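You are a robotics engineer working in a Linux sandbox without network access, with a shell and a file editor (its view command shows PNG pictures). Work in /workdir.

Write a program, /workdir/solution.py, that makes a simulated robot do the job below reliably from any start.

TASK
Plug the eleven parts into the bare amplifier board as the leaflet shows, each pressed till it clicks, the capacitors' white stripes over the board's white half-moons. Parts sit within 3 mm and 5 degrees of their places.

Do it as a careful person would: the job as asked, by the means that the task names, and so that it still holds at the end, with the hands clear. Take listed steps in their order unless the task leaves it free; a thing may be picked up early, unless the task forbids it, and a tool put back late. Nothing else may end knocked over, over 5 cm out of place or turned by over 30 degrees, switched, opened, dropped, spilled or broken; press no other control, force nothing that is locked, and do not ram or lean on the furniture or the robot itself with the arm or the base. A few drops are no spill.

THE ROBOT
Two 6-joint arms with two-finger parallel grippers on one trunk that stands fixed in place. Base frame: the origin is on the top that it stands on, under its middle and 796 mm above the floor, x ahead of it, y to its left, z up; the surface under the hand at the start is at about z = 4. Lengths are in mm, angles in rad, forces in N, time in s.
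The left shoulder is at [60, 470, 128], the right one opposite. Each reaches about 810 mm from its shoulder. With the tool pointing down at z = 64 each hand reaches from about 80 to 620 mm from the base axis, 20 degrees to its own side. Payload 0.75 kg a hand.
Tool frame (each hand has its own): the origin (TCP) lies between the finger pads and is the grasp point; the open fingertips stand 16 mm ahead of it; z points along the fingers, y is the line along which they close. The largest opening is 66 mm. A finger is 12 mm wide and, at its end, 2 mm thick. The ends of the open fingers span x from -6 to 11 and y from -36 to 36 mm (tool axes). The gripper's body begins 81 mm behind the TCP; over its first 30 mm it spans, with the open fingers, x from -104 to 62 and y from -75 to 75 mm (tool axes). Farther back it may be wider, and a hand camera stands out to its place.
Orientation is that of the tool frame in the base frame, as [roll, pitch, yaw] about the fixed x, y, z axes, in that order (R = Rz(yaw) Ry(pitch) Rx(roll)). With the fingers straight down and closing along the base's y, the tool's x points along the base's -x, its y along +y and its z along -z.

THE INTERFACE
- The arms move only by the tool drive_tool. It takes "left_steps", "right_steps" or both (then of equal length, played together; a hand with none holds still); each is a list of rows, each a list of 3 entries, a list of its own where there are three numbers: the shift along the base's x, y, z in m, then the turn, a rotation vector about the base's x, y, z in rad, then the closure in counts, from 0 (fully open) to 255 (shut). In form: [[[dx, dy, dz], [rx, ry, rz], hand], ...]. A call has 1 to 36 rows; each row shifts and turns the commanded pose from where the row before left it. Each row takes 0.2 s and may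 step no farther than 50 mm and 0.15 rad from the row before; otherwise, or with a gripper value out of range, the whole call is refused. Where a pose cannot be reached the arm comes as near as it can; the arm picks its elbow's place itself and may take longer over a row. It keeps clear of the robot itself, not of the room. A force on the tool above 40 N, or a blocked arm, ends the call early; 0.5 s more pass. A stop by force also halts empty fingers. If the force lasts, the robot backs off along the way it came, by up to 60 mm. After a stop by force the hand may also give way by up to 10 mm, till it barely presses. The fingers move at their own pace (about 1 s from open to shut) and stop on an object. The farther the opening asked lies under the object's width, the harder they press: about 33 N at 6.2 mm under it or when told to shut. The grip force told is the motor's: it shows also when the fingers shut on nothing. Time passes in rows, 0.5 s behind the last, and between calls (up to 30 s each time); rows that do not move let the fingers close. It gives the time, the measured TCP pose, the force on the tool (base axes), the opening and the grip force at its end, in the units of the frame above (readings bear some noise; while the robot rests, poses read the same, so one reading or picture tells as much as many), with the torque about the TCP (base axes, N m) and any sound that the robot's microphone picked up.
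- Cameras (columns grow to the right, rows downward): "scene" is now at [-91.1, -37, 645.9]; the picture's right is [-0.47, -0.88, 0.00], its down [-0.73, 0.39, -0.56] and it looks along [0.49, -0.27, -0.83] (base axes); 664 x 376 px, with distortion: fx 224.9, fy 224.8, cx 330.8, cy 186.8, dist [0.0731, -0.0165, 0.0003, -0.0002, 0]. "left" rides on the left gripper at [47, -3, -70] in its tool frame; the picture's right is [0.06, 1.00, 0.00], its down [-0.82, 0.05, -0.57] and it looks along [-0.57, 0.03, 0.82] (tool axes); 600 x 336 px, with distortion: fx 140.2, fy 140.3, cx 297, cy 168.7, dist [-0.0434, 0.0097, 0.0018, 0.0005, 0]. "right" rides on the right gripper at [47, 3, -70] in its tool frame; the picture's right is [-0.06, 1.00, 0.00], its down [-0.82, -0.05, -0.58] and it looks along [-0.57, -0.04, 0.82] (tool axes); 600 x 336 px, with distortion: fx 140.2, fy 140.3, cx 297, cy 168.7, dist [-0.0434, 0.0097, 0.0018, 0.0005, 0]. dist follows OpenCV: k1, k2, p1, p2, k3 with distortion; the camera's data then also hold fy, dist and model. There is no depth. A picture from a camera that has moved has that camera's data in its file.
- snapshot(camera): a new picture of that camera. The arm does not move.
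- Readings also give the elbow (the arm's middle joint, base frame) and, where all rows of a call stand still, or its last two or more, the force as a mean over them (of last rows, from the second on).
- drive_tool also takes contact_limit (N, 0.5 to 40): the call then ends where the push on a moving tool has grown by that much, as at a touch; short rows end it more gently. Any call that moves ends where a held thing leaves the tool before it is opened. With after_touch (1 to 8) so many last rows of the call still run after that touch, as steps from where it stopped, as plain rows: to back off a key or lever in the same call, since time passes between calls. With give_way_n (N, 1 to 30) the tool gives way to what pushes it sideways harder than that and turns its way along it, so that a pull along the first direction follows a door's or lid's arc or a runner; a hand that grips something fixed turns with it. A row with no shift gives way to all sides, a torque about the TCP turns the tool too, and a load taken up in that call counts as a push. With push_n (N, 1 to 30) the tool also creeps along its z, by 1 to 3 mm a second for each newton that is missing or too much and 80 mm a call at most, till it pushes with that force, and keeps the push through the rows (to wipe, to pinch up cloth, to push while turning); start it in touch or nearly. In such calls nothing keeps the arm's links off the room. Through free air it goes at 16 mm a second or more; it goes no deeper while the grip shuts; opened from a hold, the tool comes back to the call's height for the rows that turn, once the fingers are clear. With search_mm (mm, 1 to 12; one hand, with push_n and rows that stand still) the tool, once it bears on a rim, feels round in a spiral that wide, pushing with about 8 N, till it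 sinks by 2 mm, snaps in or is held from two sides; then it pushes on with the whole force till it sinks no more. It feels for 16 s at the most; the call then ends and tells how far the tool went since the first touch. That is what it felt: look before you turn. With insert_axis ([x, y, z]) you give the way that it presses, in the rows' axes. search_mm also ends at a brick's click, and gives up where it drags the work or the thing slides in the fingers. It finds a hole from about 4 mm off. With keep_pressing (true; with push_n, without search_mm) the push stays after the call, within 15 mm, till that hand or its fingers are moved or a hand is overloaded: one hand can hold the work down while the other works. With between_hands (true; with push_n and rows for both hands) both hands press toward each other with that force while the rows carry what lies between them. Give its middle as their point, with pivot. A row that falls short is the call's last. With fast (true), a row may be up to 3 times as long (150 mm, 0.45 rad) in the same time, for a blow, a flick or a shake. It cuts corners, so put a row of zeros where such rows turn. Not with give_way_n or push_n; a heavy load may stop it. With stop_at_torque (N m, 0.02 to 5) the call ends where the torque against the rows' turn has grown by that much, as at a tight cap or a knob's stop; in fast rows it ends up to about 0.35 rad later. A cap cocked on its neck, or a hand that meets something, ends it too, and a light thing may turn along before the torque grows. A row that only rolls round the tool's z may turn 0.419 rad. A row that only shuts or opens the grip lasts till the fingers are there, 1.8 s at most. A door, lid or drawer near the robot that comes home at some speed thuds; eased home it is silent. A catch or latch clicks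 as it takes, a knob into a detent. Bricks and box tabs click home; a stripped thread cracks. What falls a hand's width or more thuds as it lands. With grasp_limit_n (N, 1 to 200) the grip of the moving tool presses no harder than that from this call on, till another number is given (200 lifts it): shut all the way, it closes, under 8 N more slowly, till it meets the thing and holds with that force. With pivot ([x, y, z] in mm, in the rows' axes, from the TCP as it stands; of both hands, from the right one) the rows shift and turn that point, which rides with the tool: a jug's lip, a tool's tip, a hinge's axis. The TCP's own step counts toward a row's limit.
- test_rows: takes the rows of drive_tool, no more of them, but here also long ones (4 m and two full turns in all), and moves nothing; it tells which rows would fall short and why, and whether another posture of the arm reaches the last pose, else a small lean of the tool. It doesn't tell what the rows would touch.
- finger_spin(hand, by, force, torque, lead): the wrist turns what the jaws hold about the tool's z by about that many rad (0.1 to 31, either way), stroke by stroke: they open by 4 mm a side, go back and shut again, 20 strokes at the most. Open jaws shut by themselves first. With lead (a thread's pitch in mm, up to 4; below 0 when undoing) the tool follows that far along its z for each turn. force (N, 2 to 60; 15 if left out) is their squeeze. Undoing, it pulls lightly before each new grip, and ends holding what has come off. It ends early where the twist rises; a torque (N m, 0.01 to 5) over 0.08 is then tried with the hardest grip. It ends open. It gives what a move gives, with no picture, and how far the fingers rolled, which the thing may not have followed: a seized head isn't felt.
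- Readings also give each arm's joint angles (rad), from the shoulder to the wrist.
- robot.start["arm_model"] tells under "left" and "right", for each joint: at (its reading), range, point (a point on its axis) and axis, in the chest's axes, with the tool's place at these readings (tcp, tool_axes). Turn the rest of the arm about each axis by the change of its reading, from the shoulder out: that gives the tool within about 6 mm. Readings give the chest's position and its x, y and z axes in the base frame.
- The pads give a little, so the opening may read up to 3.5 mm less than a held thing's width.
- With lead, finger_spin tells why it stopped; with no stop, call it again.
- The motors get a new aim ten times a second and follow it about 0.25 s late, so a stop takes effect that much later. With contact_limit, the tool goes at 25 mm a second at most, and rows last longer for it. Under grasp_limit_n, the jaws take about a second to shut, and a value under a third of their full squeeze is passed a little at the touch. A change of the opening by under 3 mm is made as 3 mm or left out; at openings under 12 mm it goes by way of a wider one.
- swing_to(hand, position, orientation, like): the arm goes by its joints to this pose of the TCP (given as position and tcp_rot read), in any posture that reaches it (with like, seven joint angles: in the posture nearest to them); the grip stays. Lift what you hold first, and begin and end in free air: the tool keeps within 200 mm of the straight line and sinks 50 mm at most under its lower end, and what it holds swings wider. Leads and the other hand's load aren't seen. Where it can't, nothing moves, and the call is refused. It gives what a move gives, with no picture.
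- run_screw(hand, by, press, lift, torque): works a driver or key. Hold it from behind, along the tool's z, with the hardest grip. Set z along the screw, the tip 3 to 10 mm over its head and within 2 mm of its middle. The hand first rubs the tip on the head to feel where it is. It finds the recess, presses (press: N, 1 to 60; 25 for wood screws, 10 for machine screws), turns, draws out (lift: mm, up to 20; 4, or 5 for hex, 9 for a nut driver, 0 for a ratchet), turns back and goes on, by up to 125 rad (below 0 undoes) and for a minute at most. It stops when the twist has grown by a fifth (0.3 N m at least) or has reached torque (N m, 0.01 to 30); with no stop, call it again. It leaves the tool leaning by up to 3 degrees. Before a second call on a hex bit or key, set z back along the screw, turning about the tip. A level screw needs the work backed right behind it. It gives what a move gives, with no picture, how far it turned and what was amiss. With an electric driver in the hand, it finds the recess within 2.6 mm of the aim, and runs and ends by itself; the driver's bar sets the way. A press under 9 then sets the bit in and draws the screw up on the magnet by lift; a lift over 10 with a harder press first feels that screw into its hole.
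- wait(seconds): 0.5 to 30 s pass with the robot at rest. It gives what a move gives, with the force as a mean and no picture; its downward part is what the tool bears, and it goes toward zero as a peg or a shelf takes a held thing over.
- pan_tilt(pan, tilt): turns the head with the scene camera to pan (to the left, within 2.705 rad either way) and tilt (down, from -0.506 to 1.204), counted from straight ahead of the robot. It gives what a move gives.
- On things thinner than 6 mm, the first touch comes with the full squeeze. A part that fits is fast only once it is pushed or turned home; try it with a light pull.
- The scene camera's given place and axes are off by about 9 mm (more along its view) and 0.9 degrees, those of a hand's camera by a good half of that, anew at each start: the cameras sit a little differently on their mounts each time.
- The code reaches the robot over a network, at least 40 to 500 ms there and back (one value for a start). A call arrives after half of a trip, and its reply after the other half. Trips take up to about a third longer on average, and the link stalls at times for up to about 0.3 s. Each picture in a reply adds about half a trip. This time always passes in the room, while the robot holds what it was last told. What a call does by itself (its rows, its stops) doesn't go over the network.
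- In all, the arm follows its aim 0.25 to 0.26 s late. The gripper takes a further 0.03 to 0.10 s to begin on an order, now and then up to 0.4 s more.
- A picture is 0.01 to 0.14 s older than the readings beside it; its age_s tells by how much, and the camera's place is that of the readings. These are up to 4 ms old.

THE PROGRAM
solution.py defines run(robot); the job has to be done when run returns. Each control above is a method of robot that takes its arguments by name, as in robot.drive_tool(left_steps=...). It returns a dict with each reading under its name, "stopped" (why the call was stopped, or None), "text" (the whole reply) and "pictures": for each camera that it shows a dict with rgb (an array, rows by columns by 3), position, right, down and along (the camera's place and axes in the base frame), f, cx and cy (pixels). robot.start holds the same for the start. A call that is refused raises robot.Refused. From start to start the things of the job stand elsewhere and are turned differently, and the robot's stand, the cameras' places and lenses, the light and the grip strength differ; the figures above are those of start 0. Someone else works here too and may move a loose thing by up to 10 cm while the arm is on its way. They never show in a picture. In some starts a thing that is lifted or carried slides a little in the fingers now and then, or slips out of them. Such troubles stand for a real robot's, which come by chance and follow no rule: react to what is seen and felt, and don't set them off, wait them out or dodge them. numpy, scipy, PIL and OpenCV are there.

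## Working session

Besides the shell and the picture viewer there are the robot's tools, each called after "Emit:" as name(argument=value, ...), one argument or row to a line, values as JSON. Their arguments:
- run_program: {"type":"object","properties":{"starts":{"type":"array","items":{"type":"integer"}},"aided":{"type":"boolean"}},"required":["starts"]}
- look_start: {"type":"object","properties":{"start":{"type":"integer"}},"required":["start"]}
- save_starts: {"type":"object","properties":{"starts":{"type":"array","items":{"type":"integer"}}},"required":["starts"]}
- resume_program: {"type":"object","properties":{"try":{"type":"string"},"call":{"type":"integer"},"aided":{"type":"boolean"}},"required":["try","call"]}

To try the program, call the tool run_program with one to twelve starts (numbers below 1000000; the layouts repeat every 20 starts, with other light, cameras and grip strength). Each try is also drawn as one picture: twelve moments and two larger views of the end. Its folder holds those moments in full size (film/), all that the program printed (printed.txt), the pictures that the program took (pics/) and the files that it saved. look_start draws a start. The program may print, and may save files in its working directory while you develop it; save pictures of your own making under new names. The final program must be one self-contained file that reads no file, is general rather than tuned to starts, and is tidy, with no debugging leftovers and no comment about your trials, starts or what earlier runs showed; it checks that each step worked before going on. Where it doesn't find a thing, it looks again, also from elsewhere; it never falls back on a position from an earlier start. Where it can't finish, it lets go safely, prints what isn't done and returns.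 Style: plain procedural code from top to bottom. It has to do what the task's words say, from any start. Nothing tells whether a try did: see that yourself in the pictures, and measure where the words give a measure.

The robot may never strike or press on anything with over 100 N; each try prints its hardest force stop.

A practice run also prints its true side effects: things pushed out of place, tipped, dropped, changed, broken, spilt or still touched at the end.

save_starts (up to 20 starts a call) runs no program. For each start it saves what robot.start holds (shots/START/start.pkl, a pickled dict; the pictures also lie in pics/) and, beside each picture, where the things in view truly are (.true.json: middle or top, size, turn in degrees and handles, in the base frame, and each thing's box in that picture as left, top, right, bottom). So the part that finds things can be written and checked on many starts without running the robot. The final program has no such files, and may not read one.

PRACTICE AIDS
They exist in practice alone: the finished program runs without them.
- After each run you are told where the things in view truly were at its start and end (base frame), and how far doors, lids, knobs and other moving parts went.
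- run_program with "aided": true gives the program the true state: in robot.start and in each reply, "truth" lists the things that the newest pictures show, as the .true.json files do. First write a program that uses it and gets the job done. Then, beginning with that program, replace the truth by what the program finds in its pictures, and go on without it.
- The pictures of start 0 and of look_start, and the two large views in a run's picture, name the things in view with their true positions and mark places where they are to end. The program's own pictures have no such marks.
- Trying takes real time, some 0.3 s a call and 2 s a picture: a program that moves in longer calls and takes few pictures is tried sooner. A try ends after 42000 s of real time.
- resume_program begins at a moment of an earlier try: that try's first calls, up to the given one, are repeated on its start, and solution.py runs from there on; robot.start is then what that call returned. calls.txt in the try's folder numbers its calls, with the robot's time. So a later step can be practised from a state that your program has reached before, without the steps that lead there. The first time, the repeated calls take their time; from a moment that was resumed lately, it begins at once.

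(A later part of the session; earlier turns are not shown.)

View /workdir/v/a.png

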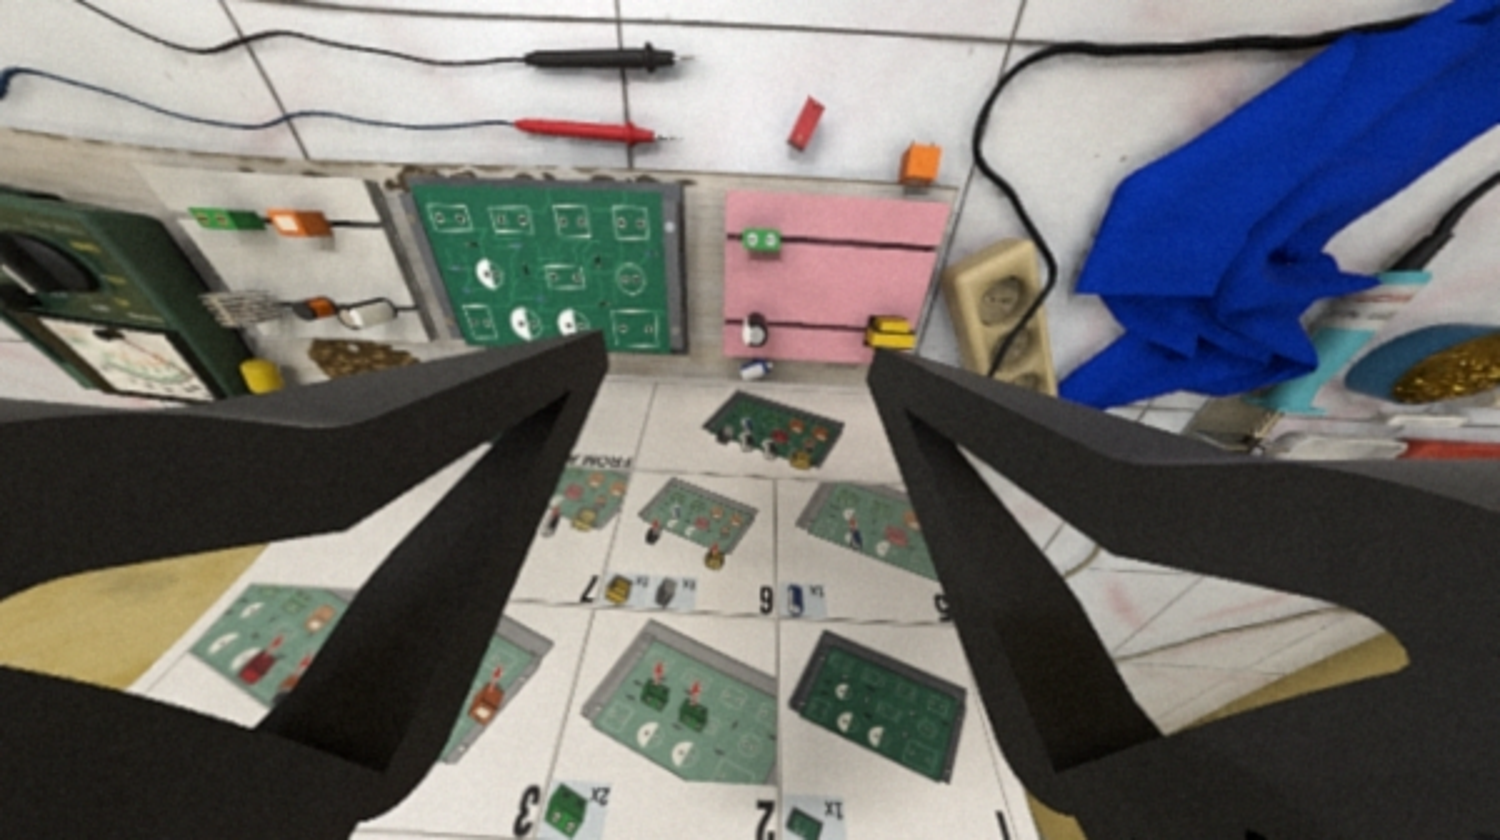

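View /workdir/v/b.png

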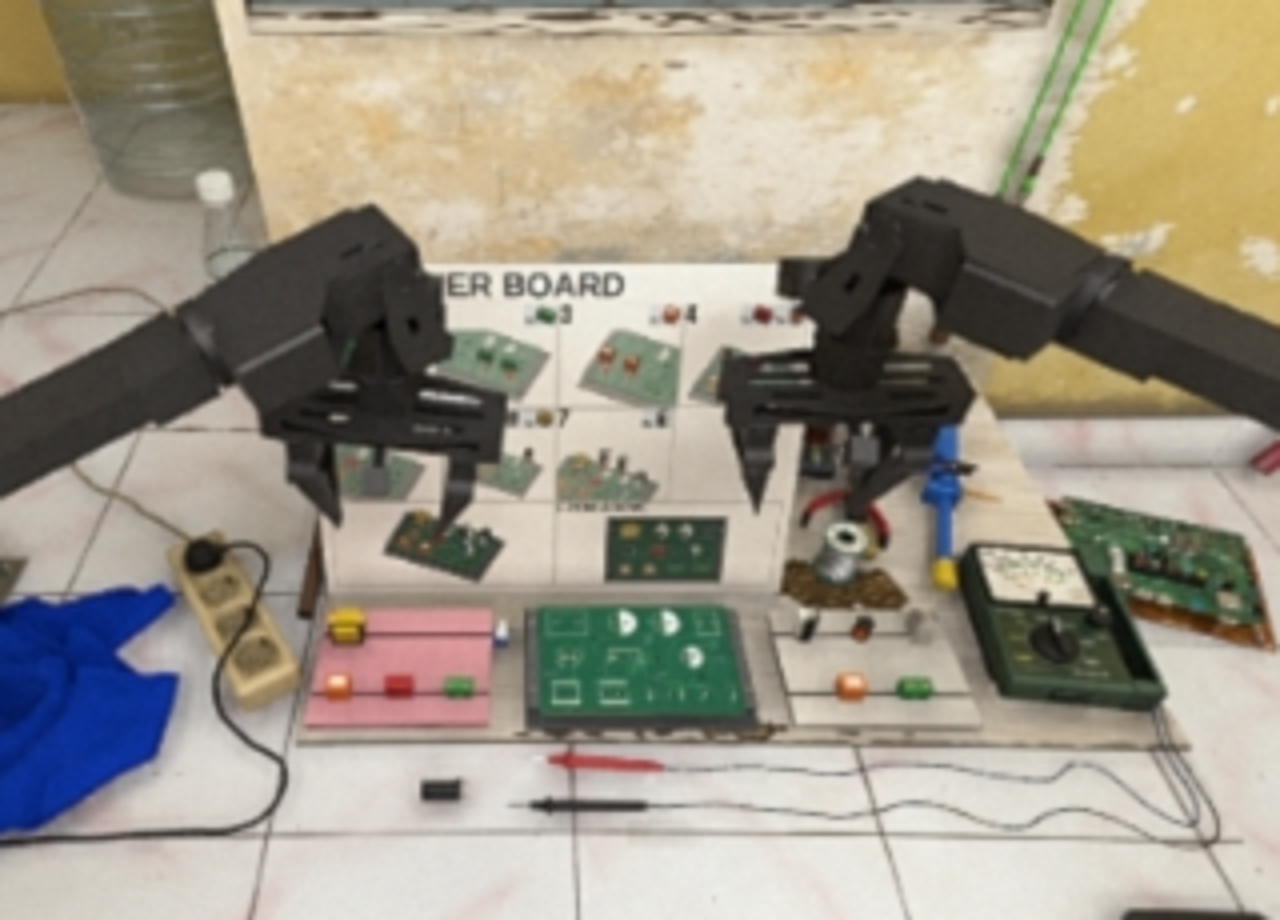

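```bash
cd /workdir; cat > solution.py <<'E'
import numpy as np
from scipy.spatial.transform import Rotation as Rot
def pose(r,h): return np.array(r[h+'_position']), Rot.from_euler('xyz',r[h+'_tcp_rot'])
DOWN=Rot.from_matrix(np.diag([-1.,1,-1]))
def go(robot,r,h,p,R,g=0):
    p0,R0=pose(r,h)
    d=np.array(p)-p0; rv=(R*R0.inv()).as_rotvec()
    n=int(max(np.ceil(np.linalg.norm(d)/25),np.ceil(np.linalg.norm(rv)/0.1),1))
    rows=[[list(d/n/1000),list(rv/n),g]]*n+[[[0,0,0],[0,0,0],g]]*2
    r=robot.drive_tool(**{h+'_steps':rows})
    p1,R1=pose(r,h)
    print(h,'want',np.round(p),'got',p1,'rot err',np.round(np.degrees((R1*R.inv()).as_rotvec()),1),r['stopped'],r['clock'],list(r['pictures']))
    return r
def run(robot):
    r=robot.start
    r=go(robot,r,'right',[300,-330,250],DOWN)
    print(r['text'])
    r=go(robot,r,'left',[300,100,200],DOWN)
    for (x,y,z,a) in [(360,100,200,-25),(380,80,180,-25),(380,-20,180,-25),(380,-120,180,-25),(360,-100,130,-15),(357,-105,110,0),(357,-105,70,0),(340,95,80,0),(380,95,80,0)]:
        r=go(robot,r,'left',[x,y,z],Rot.from_euler('y',a,degrees=True)*DOWN)
        s=robot.snapshot(camera='left')
    print(s['text'])
    r=go(robot,r,'left',[250,300,250],DOWN)
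    r=go(robot,r,'right',[340,-305,80],DOWN)
    robot.snapshot(camera='right')
    r=go(robot,r,'right',[380,-305,80],DOWN)
    robot.snapshot(camera='right')
    r=go(robot,r,'right',[250,-400,250],DOWN)
    robot.pan_tilt(pan=0,tilt=0.8)
    robot.snapshot(camera='scene')
E
```

```text
(no output)
```

Emit:
run_program(
  starts=[12],
  aided=true,
)

```text
start 12: the program ran to its end; ended at 30 s after 28 calls; force stops 0; side effects: none; picture: runs/003_start12/film.png
truly, at the start (base frame, mm): bare amplifier board in its holder middle [357.0, -105.0, 16.0], turned -90.0 degrees; yellow transformer middle [386.0, 138.0, 25.0], turned -91.0 degrees; tall black striped capacitor middle [387.0, -255.0, 29.0], turned 90.0 degrees; tall black striped capacitor middle [383.0, 38.0, 29.0], turned -91.0 degrees; upright cooling block middle [387.0, -355.0, 27.0], turned -90.0 degrees; copper choke coil middle [387.0, -305.0, 23.0], turned -90.0 degrees; red film capacitor middle [324.0, 90.0, 23.0], turned -91.0 degrees; short blue striped capacitor middle [384.0, 88.0, 24.0], turned 89.0 degrees; orange speaker relay middle [326.0, 140.0, 22.0], turned -91.0 degrees; orange speaker relay middle [327.0, -279.0, 22.0], turned -90.0 degrees; green terminal block middle [323.0, 40.0, 21.0], turned -91.0 degrees; green terminal block middle [327.0, -331.0, 21.0], turned -90.0 degrees; white slotted parts stand middle [357.0, -305.0, 10.0], turned -90.0 degrees; solder spool middle [471.0, -295.0, 26.0], turned -65.0 degrees; blue test lead middle [265.0, -363.0, 3.0]; pink slotted parts stand middle [354.0, 89.0, 10.0], turned -91.0 degrees
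truly, at the end (base frame, mm): bare amplifier board in its holder middle [357.0, -105.0, 16.0], turned -90.0 degrees; yellow transformer middle [386.0, 138.0, 25.0], turned -91.0 degrees; tall black striped capacitor middle [387.0, -255.0, 29.0], turned 90.0 degrees; tall black striped capacitor middle [383.0, 38.0, 29.0], turned -91.0 degrees; upright cooling block middle [387.0, -355.0, 27.0], turned -90.0 degrees; copper choke coil middle [387.0, -305.0, 23.0], turned -90.0 degrees; red film capacitor middle [324.0, 90.0, 23.0], turned -91.0 degrees; short blue striped capacitor middle [384.0, 88.0, 24.0], turned 89.0 degrees; orange speaker relay middle [326.0, 140.0, 22.0], turned -91.0 degrees; orange speaker relay middle [327.0, -279.0, 22.0], turned -90.0 degrees; green terminal block middle [323.0, 40.0, 21.0], turned -91.0 degrees; green terminal block middle [327.0, -331.0, 21.0], turned -90.0 degrees; multimeter range dial middle [363.0, -453.0, 42.0], turned to 0.0 degrees (shut -120.0, open 80.0); blue test lead middle [265.0, -363.0, 3.0]; black test lead middle [238.0, -358.0, 3.0]; blue rag middle [329.0, 380.0, 15.0], its own corners [[360.0, 442.0, 1.0], [444.0, 324.0, 21.0], [342.0, 355.0, 38.0], [225.0, 486.0, 4.0]], 27% lying open
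truly, parts that move: multimeter range dial turns from -120 (shut) to 80 (open) degrees: 0 at the start, 0 to 0 on the way, 0 at the end
right want [ 300 -330  250] got [ 302.3 -327.5  250. ] rot err [0.1 0.  0.1] None 2.0 []
clock: 2.0
left_position: [285.0, 45.7, 262.5]
left_tcp_rot: [3.128, -0.007, 3.138]
left_force: [2.8, -4.8, 3.0]
left_mean force: [2.6, -4.61, 3.0]
left_moment: [0.06, 0.05, 0.01]
left_opening: 66.0
left_finger_force: 0.0
left_joint angles: [1.082, 0.527, 0.0, 0.688, 0.0, 1.943, 1.079]
left_elbow: [155.0, 290.9, 358.0]
right_position: [302.3, -327.5, 250.0]
right_tcp_rot: [3.14, 0.0, -3.14]
right_force: [3.6, 2.2, 1.3]
right_mean force: [3.99, 2.03, 1.5]
right_moment: [0.1, -0.1, -0.02]
right_opening: 66.0
right_finger_force: 0.0
right_joint angles: [0.531, -0.257, 0.0, 1.772, 0.002, 1.627, 0.527]
right_elbow: [44.0, -478.9, 433.1]
right joints allow a turn about the tool's z of: [2.443, -3.491]
chest position: [-0.1, 0.1, 127.9]
chest axes: [[1.0, 0.0, 0.0], [0.0, 1.0, 0.0], [0.0, 0.0, 1.0]]
head pan, tilt: [-0.274, 0.901]
left want [300 100 200] got [299.4 100.3 196.9] rot err [0.6 0.4 0.1] None 3.8 []
left want [360 100 200] got [360.4 101.  198.4] rot err [-0.   0.4 -0.8] None 5.8 []
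left want [380  80 180] got [376.3  81.4 186.4] rot err [-0.4 -0.6 -0. ] None 7.3 []
left want [380 -20 180] got [382.1 -19.7 179. ] rot err [ 0.  -0.3 -0. ] None 9.5 []
left want [ 380 -120  180] got [381.5 -37.2 178.5] rot err [-0.1  0.  -0. ] None 10.6 []
left want [ 360 -100  130] got [381.5 -36.9 177.8] rot err [ -0. -10.   0.] None 11.6 []
left want [ 357 -105  110] got [380.9 -37.7 177.4] rot err [ -0.1 -24.8  -0. ] None 12.4 []
left want [ 357 -105   70] got [379.3 -39.1 173.9] rot err [ -0.1 -24.1  -0.1] None 13.4 []
left want [340  95  80] got [338.1  95.8  72.4] rot err [0.6 0.8 0.4] None 16.0 []
left want [380  95  80] got [378.8  96.7  89.3] rot err [-0.7 -0.5  0.2] None 17.6 []
taken
left want [250 300 250] got [255.7 295.5 252.1] rot err [-0.3  0.  -0.1] None 21.1 []
right want [ 340 -305   80] got [ 338.9 -307.2   85. ] rot err [ 0.4 -0.6 -0. ] None 23.8 []
right want [ 380 -305   80] got [ 375.6 -305.5   75.3] rot err [-0.2  0.4 -0. ] None 25.3 []
right want [ 250 -400  250] got [ 254.3 -397.9  248.4] rot err [-0.1  0.7  0.1] None 28.4 []
```

```bash
cd /workdir; ls runs/003_start12 runs/003_start12/pics; cat runs/003_start12/calls.txt | cut -c1-300
```

```text
runs/003_start12:
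calls.txt
film
film.png
pics
printed.txt
solution.py

runs/003_start12/pics:
000_left.json
000_left.png
000_right.json
000_right.png
000_scene.json
000_scene.png
005_left.json
005_left.png
007_left.json
007_left.png
009_left.json
009_left.png
011_left.json
011_left.png
014_left.json
014_left.png
016_left.json
016_left.png
018_left.json
018_left.png
020_left.json
020_left.png
023_left.json
023_left.png
027_right.json
027_right.png
029_right.json
029_right.png
033_scene.json
033_scene.png
1 2.0 s drive_tool
2 3.8 s drive_tool
3 5.8 s drive_tool
4 5.9 s snapshot
5 7.3 s drive_tool
6 7.4 s snapshot
7 9.5 s drive_tool
8 9.6 s snapshot
9 10.6 s drive_tool
10 10.7 s snapshot
11 11.6 s drive_tool
12 11.6 s snapshot
13 12.4 s drive_tool
14 12.5 s snapshot
15 13.4 s drive_tool
16 13.5 s snapshot
17 16.0 s drive_tool
18 16.1 s snapshot
19 17.6 s drive_tool
20 17.6 s snapshot
21 21.1 s drive_tool
22 23.8 s drive_tool
23 23.9 s snapshot
24 25.3 s drive_tool
25 25.4 s snapshot
26 28.4 s drive_tool
27 29.7 s pan_tilt
28 29.8 s snapshot
```

View /workdir/runs/003_start12/film.png

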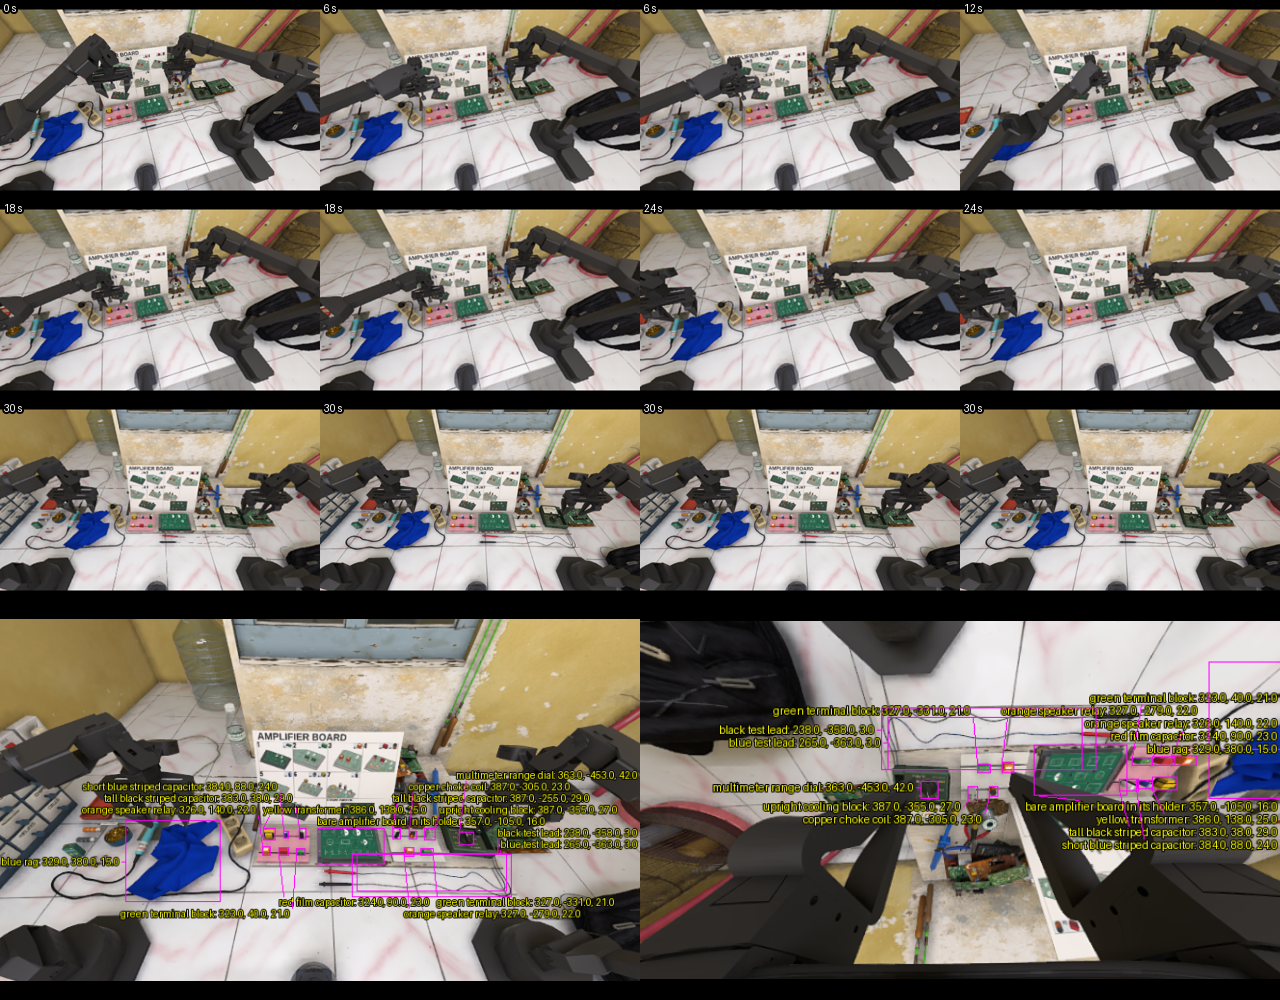

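```bash
cd /workdir; python3 - <<'E'
from PIL import Image
d='runs/003_start12/pics/'
im=Image.open(d+'033_scene.png').crop((240,105,440,260)); im.resize((im.width*7,im.height*7),Image.BICUBIC).save('v/a.png')
im=Image.open(d+'009_left.png').rotate(180); im.resize((1500,840),Image.BICUBIC).save('v/b.png')
im=Image.open(d+'020_left.png').rotate(180); im.resize((1500,840),Image.BICUBIC).save('v/c.png')
E
```

```text
(no output)
```

View /workdir/v/a.png

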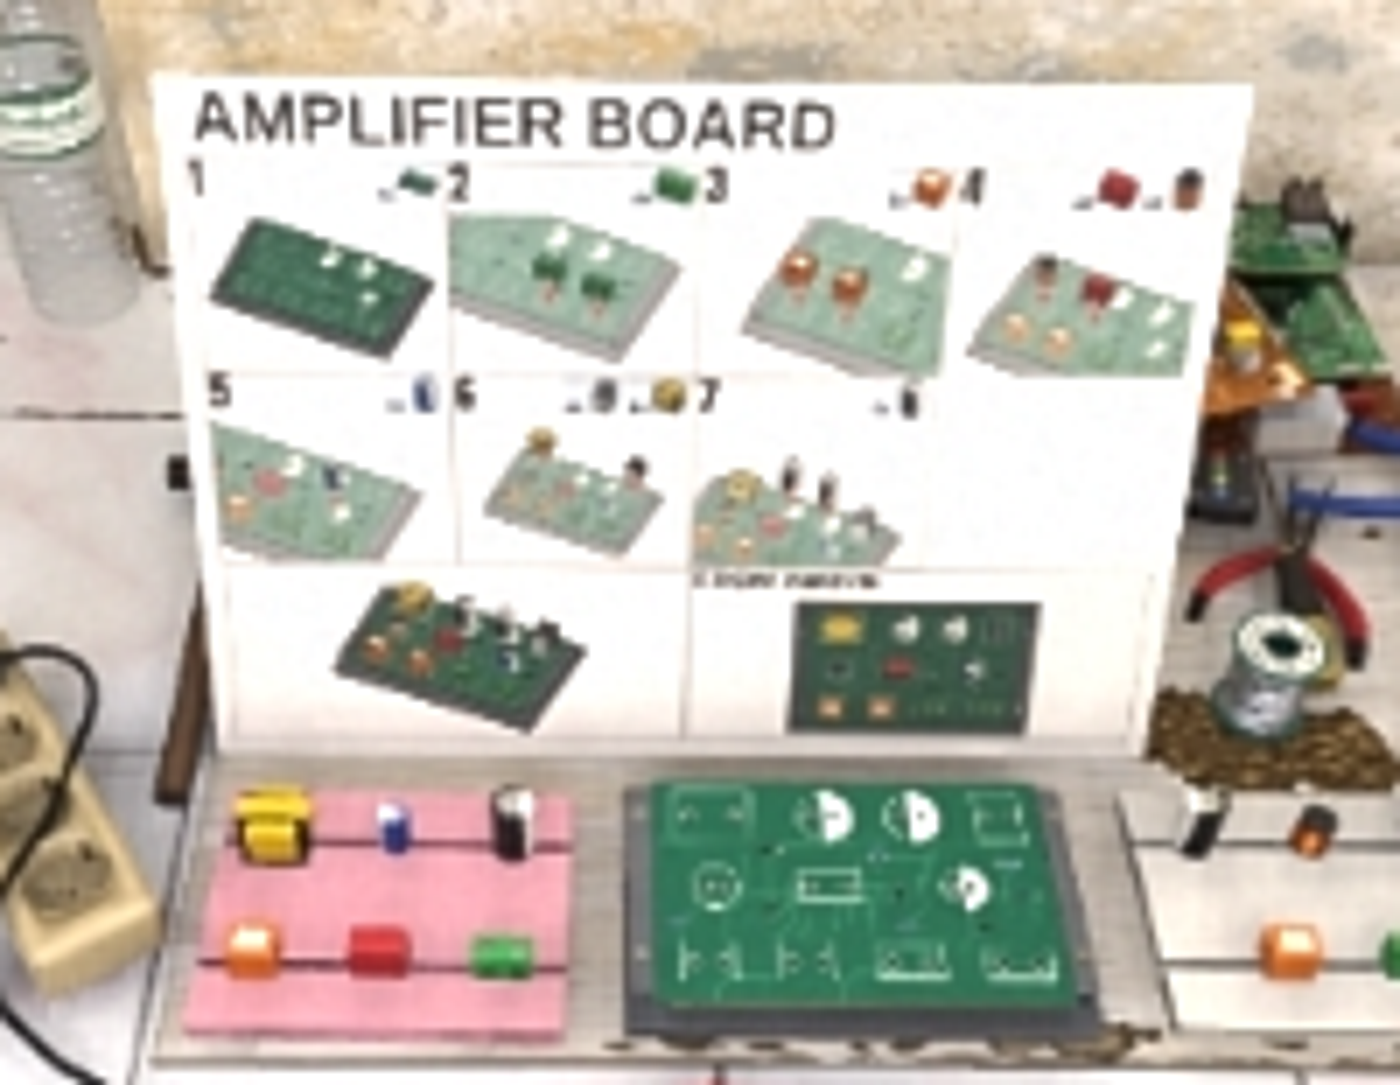

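View /workdir/v/b.png

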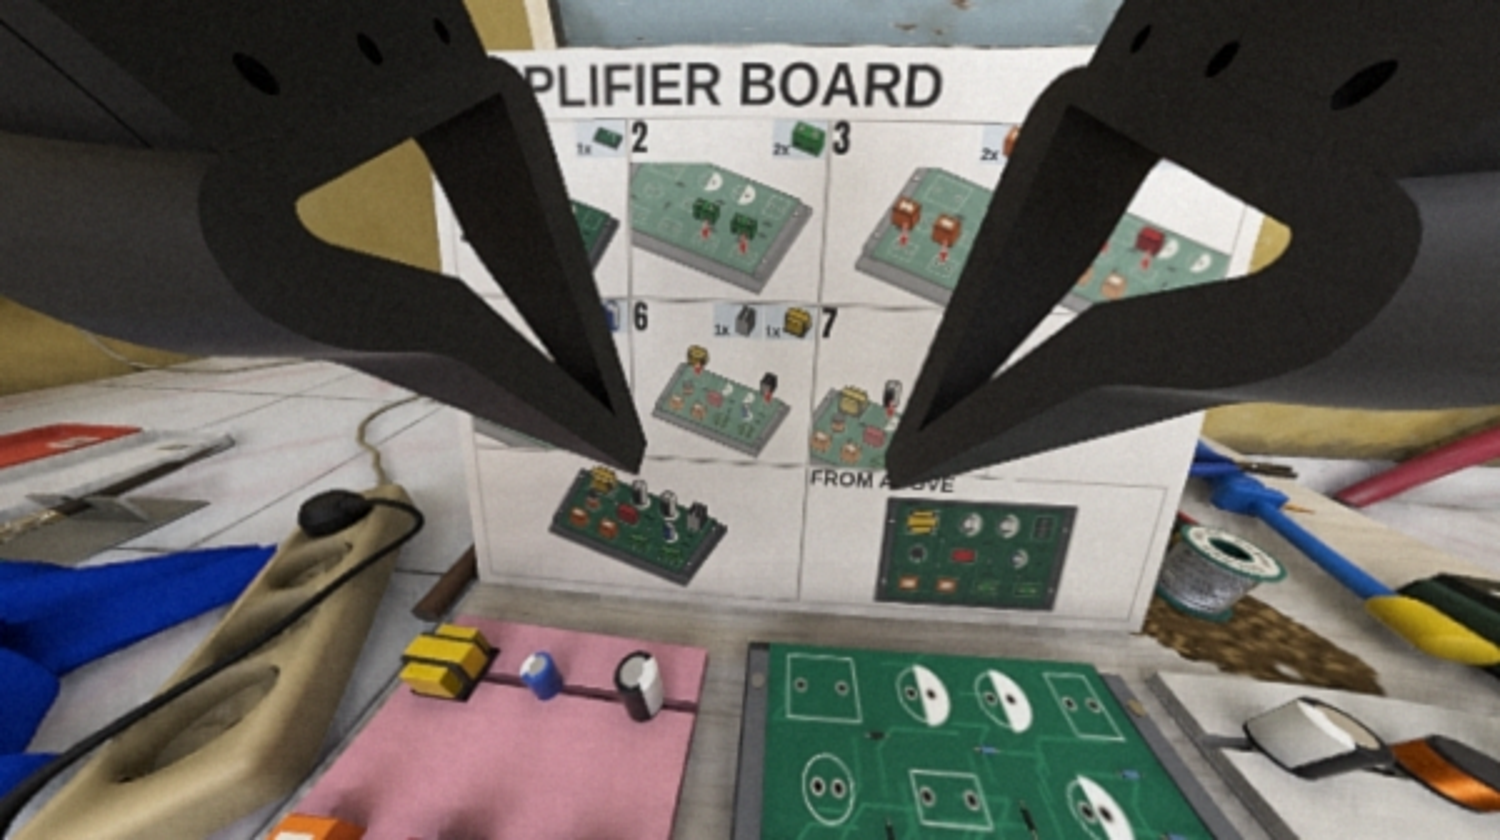

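View /workdir/v/c.png

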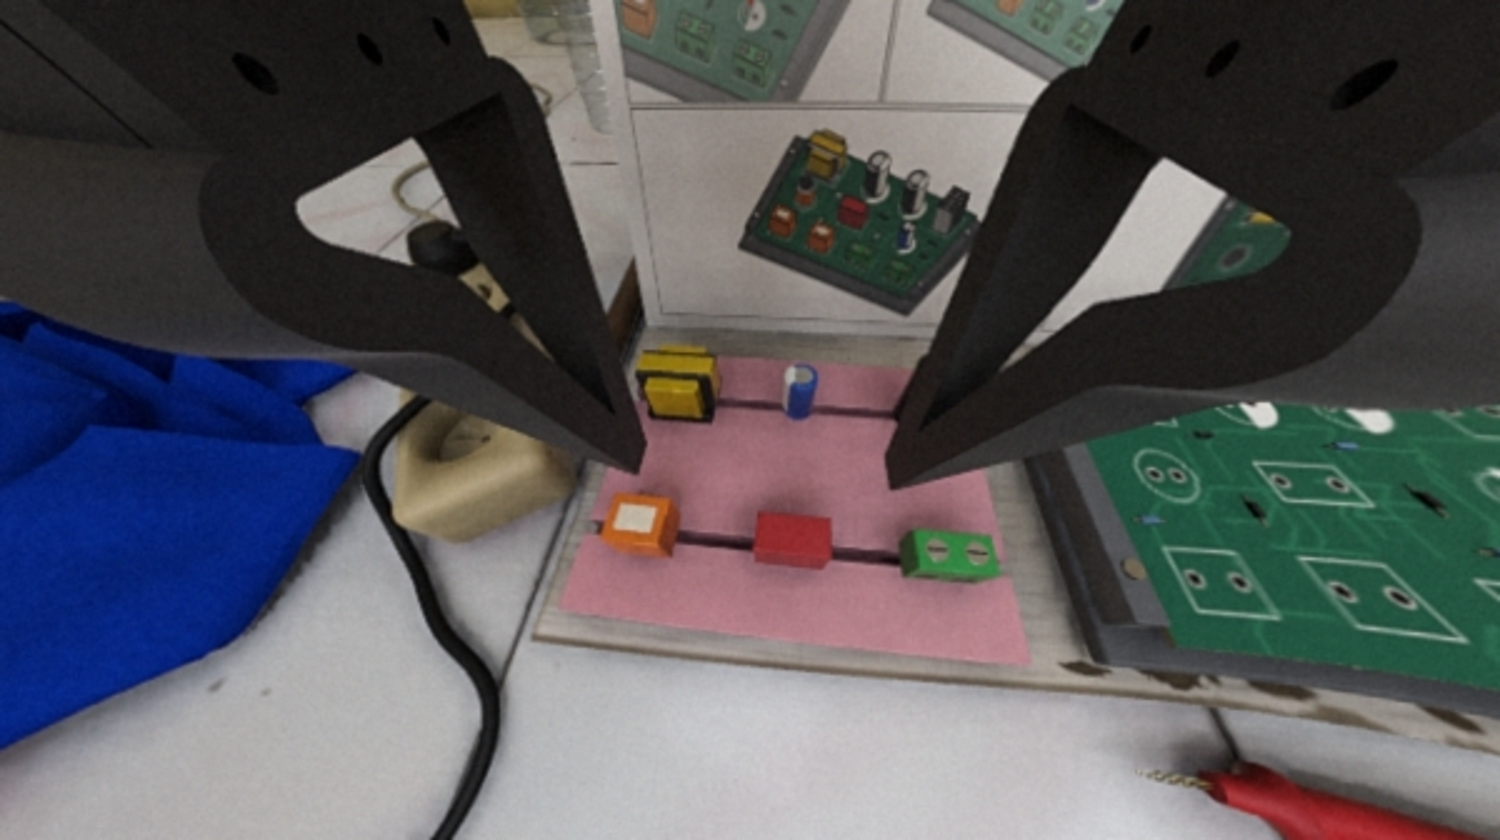

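```bash
cd /workdir; python3 - <<'E'
from PIL import Image
d='runs/003_start12/pics/'
im=Image.open(d+'029_right.png').rotate(180); im.resize((1500,840),Image.BICUBIC).save('v/b.png')
E
```

```text
(no output)
```

View /workdir/v/b.png

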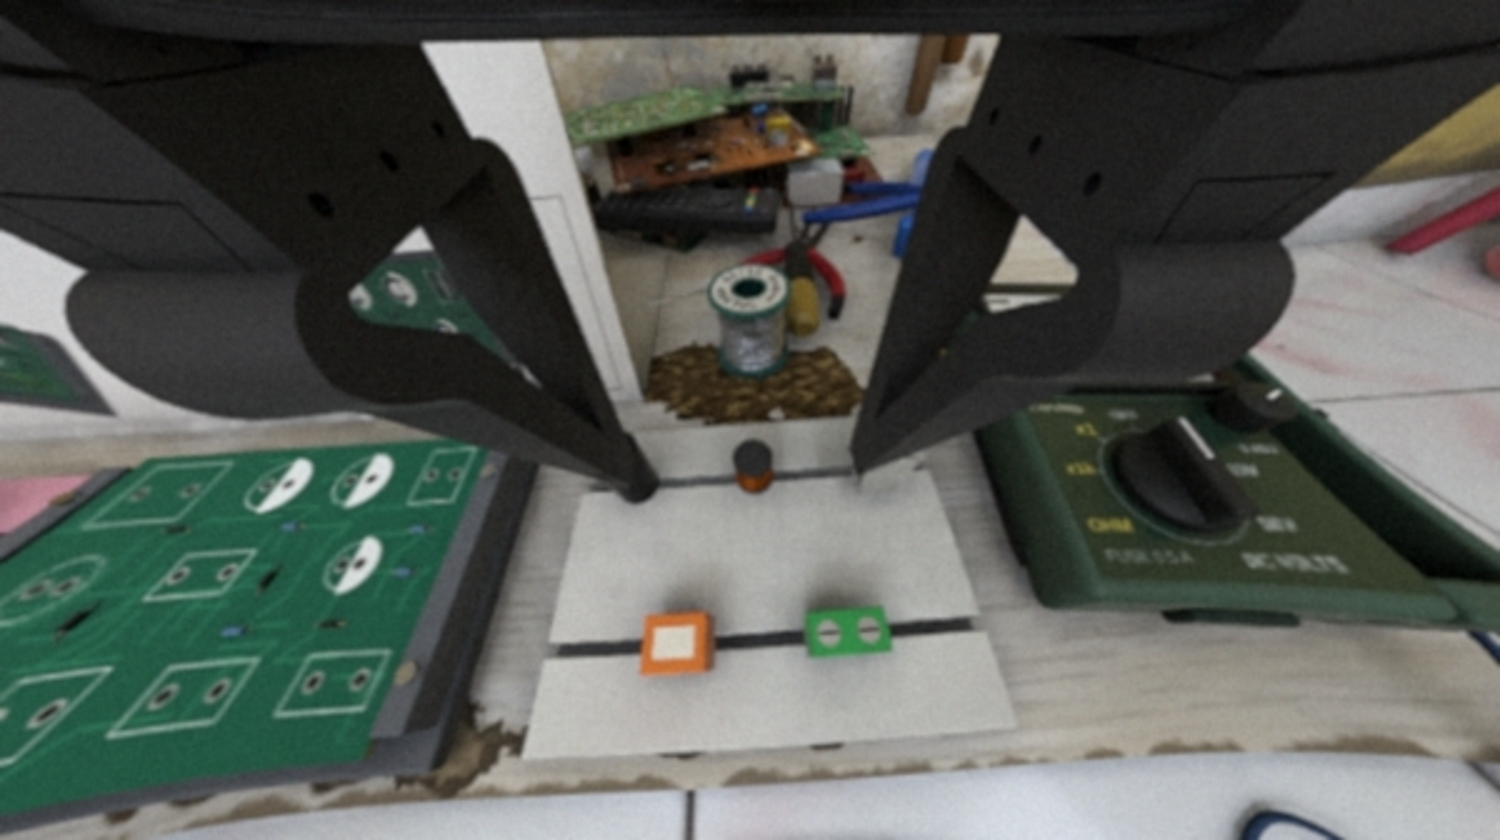

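```bash
cd /workdir; python3 - <<'E'
import pickle, numpy as np
from scipy.spatial.transform import Rotation as Rot
np.set_printoptions(precision=3,suppress=True,linewidth=200)
for s in range(20):
    d=pickle.load(open(f'shots/{s}/start.pkl','rb'))
    out=str(s)
    for h in ['left','right']:
        p=d['pictures'][h]; R=Rot.from_euler('xyz',d[h+'_tcp_rot']).as_matrix()
        out+=f" | {p['rgb'].shape[:2]} f{p['f']} {p['cx']} {p['cy']} {p['dist'][:2]} {np.round(R.T@(p['position']-d[h+'_position']),1)} {np.round(R.T@p['along'],2)}"
    p=d['pictures']['scene']; out+=f" | {p['f']} {p['position']}"
    print(out)
E
```

```text
0 | (336, 600) f140.2 297.0 168.7 [-0.043  0.01 ] [ 47.9  -3.7 -70.7] [-0.57  0.03  0.82] | (336, 600) f140.2 297.0 168.7 [-0.043  0.01 ] [ 47.8   2.  -69.4] [-0.57 -0.04  0.82] | 224.9 [-91.1 -37.  645.9]
1 | (336, 600) f140.2 297.0 168.7 [-0.043  0.01 ] [ 47.3  -3.3 -70.8] [-0.57  0.03  0.82] | (336, 600) f140.2 297.0 168.7 [-0.043  0.01 ] [ 47.7   2.2 -69.4] [-0.57 -0.03  0.82] | 238.2 [-94.9 -35.6 641.6]
2 | (336, 600) f140.2 297.0 168.7 [-0.043  0.01 ] [ 46.7  -3.1 -70.9] [-0.57  0.03  0.82] | (336, 600) f140.2 297.0 168.7 [-0.043  0.01 ] [ 46.    2.2 -69. ] [-0.57 -0.04  0.82] | 229.1 [-95.9 -28.  637.7]
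3 | (336, 600) f140.2 297.0 168.7 [-0.043  0.01 ] [ 47.9  -3.3 -70.3] [-0.57  0.03  0.82] | (336, 600) f140.2 297.0 168.7 [-0.043  0.01 ] [ 47.8   2.9 -69.3] [-0.57 -0.04  0.82] | 294.3 [-100.   -43.8  641.7]
4 | (336, 600) f140.2 297.0 168.7 [-0.043  0.01 ] [ 46.6  -2.5 -70.8] [-0.57  0.03  0.82] | (336, 600) f140.2 297.0 168.7 [-0.043  0.01 ] [ 46.1   3.4 -69.2] [-0.57 -0.03  0.82] | 234.8 [-88.6 -11.  639.8]
5 | (336, 600) f140.2 297.0 168.7 [-0.043  0.01 ] [ 48.4  -2.5 -70.7] [-0.58  0.04  0.82] | (336, 600) f140.2 297.0 168.7 [-0.043  0.01 ] [ 48.3   3.6 -69.2] [-0.57 -0.03  0.82] | 221.2 [-70.3   0.  660.8]
6 | (336, 600) f140.2 297.0 168.7 [-0.043  0.01 ] [ 47.5  -3.5 -70.6] [-0.57  0.04  0.82] | (336, 600) f140.2 297.0 168.7 [-0.043  0.01 ] [ 47.7   1.8 -69.1] [-0.57 -0.03  0.82] | 294.1 [-85.4 -31.3 648.9]
7 | (336, 600) f140.2 297.0 168.7 [-0.043  0.01 ] [ 48.   -3.2 -70.6] [-0.57  0.03  0.82] | (336, 600) f140.2 297.0 168.7 [-0.043  0.01 ] [ 48.3   2.3 -69.3] [-0.57 -0.04  0.82] | 285.3 [-73.8  -3.4 655.9]
8 | (336, 600) f140.2 297.0 168.7 [-0.043  0.01 ] [ 47.2  -2.  -70.5] [-0.57  0.03  0.82] | (336, 600) f140.2 297.0 168.7 [-0.043  0.01 ] [ 47.8   4.2 -69. ] [-0.58 -0.04  0.82] | 304.5 [-95.1 -43.5 645.7]
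9 | (336, 600) f140.2 297.0 168.7 [-0.043  0.01 ] [ 47.8  -3.6 -71. ] [-0.57  0.03  0.82] | (336, 600) f140.2 297.0 168.7 [-0.043  0.01 ] [ 47.6   1.5 -69.1] [-0.57 -0.03  0.82] | 260.4 [-95.3   7.1 633.6]
10 | (336, 600) f140.2 297.0 168.7 [-0.043  0.01 ] [ 46.9  -2.1 -70.4] [-0.57  0.03  0.82] | (336, 600) f140.2 297.0 168.7 [-0.043  0.01 ] [ 46.8   3.7 -69.4] [-0.57 -0.03  0.82] | 279.7 [-87.5 -20.3 642.7]
11 | (336, 600) f140.2 297.0 168.7 [-0.043  0.01 ] [ 47.6  -3.7 -70.7] [-0.57  0.03  0.82] | (336, 600) f140.2 297.0 168.7 [-0.043  0.01 ] [ 47.3   1.8 -69.1] [-0.57 -0.03  0.82] | 291.8 [-86.  -31.5 648.4]
12 | (336, 600) f140.2 297.0 168.7 [-0.043  0.01 ] [ 48.1  -3.1 -70.6] [-0.57  0.04  0.82] | (336, 600) f140.2 297.0 168.7 [-0.043  0.01 ] [ 48.2   2.8 -68.9] [-0.57 -0.04  0.82] | 259.4 [-79.6 -22.6 652.1]
13 | (336, 600) f140.2 297.0 168.7 [-0.043  0.01 ] [ 47.4  -3.8 -71.1] [-0.57  0.03  0.82] | (336, 600) f140.2 297.0 168.7 [-0.043  0.01 ] [ 47.3   1.9 -69.4] [-0.57 -0.04  0.82] | 232.0 [-102.9  -32.5  634.1]
14 | (336, 600) f140.2 297.0 168.7 [-0.043  0.01 ] [ 47.   -3.3 -70.6] [-0.57  0.03  0.82] | (336, 600) f140.2 297.0 168.7 [-0.043  0.01 ] [ 47.    2.  -69.3] [-0.57 -0.03  0.82] | 293.8 [-81.2  -0.7 646.5]
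15 | (336, 600) f140.2 297.0 168.7 [-0.043  0.01 ] [ 47.4  -3.6 -70.3] [-0.57  0.04  0.82] | (336, 600) f140.2 297.0 168.7 [-0.043  0.01 ] [ 47.4   1.8 -69.4] [-0.58 -0.03  0.82] | 284.2 [-73.3 -30.3 649. ]
16 | (336, 600) f140.2 297.0 168.7 [-0.043  0.01 ] [ 48.1  -3.5 -70.5] [-0.57  0.03  0.82] | (336, 600) f140.2 297.0 168.7 [-0.043  0.01 ] [ 48.1   2.1 -69.3] [-0.57 -0.03  0.82] | 248.7 [-84.4 -40.1 654.8]
17 | (336, 600) f140.2 297.0 168.7 [-0.043  0.01 ] [ 48.6  -3.1 -70.9] [-0.57  0.03  0.82] | (336, 600) f140.2 297.0 168.7 [-0.043  0.01 ] [ 48.5   2.4 -69.2] [-0.57 -0.03  0.82] | 250.7 [-96.4 -21.3 635.2]
18 | (336, 600) f140.2 297.0 168.7 [-0.043  0.01 ] [ 46.6  -2.4 -70.9] [-0.57  0.03  0.82] | (336, 600) f140.2 297.0 168.7 [-0.043  0.01 ] [ 46.7   3.6 -69.3] [-0.57 -0.03  0.82] | 287.6 [-85.2 -17.4 644.3]
19 | (336, 600) f140.2 297.0 168.7 [-0.043  0.01 ] [ 47.   -3.8 -71.1] [-0.57  0.03  0.82] | (336, 600) f140.2 297.0 168.7 [-0.043  0.01 ] [ 46.8   1.8 -69.1] [-0.57 -0.03  0.82] | 277.8 [-71.3   3.8 659.4]
```

```bash
cd /workdir; python3 - <<'E'
from PIL import Image
W=Image.new('RGB',(1800,336*4))
for i,s in enumerate([1,2,3,4,7,8,9,11,13,15,17,19]):
    W.paste(Image.open(f'shots/{s}/pics/000_left.png').rotate(180),((i%3)*600,(i//3)*336))
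W.save('v/a.png')
E
```

```text
(no output)
```

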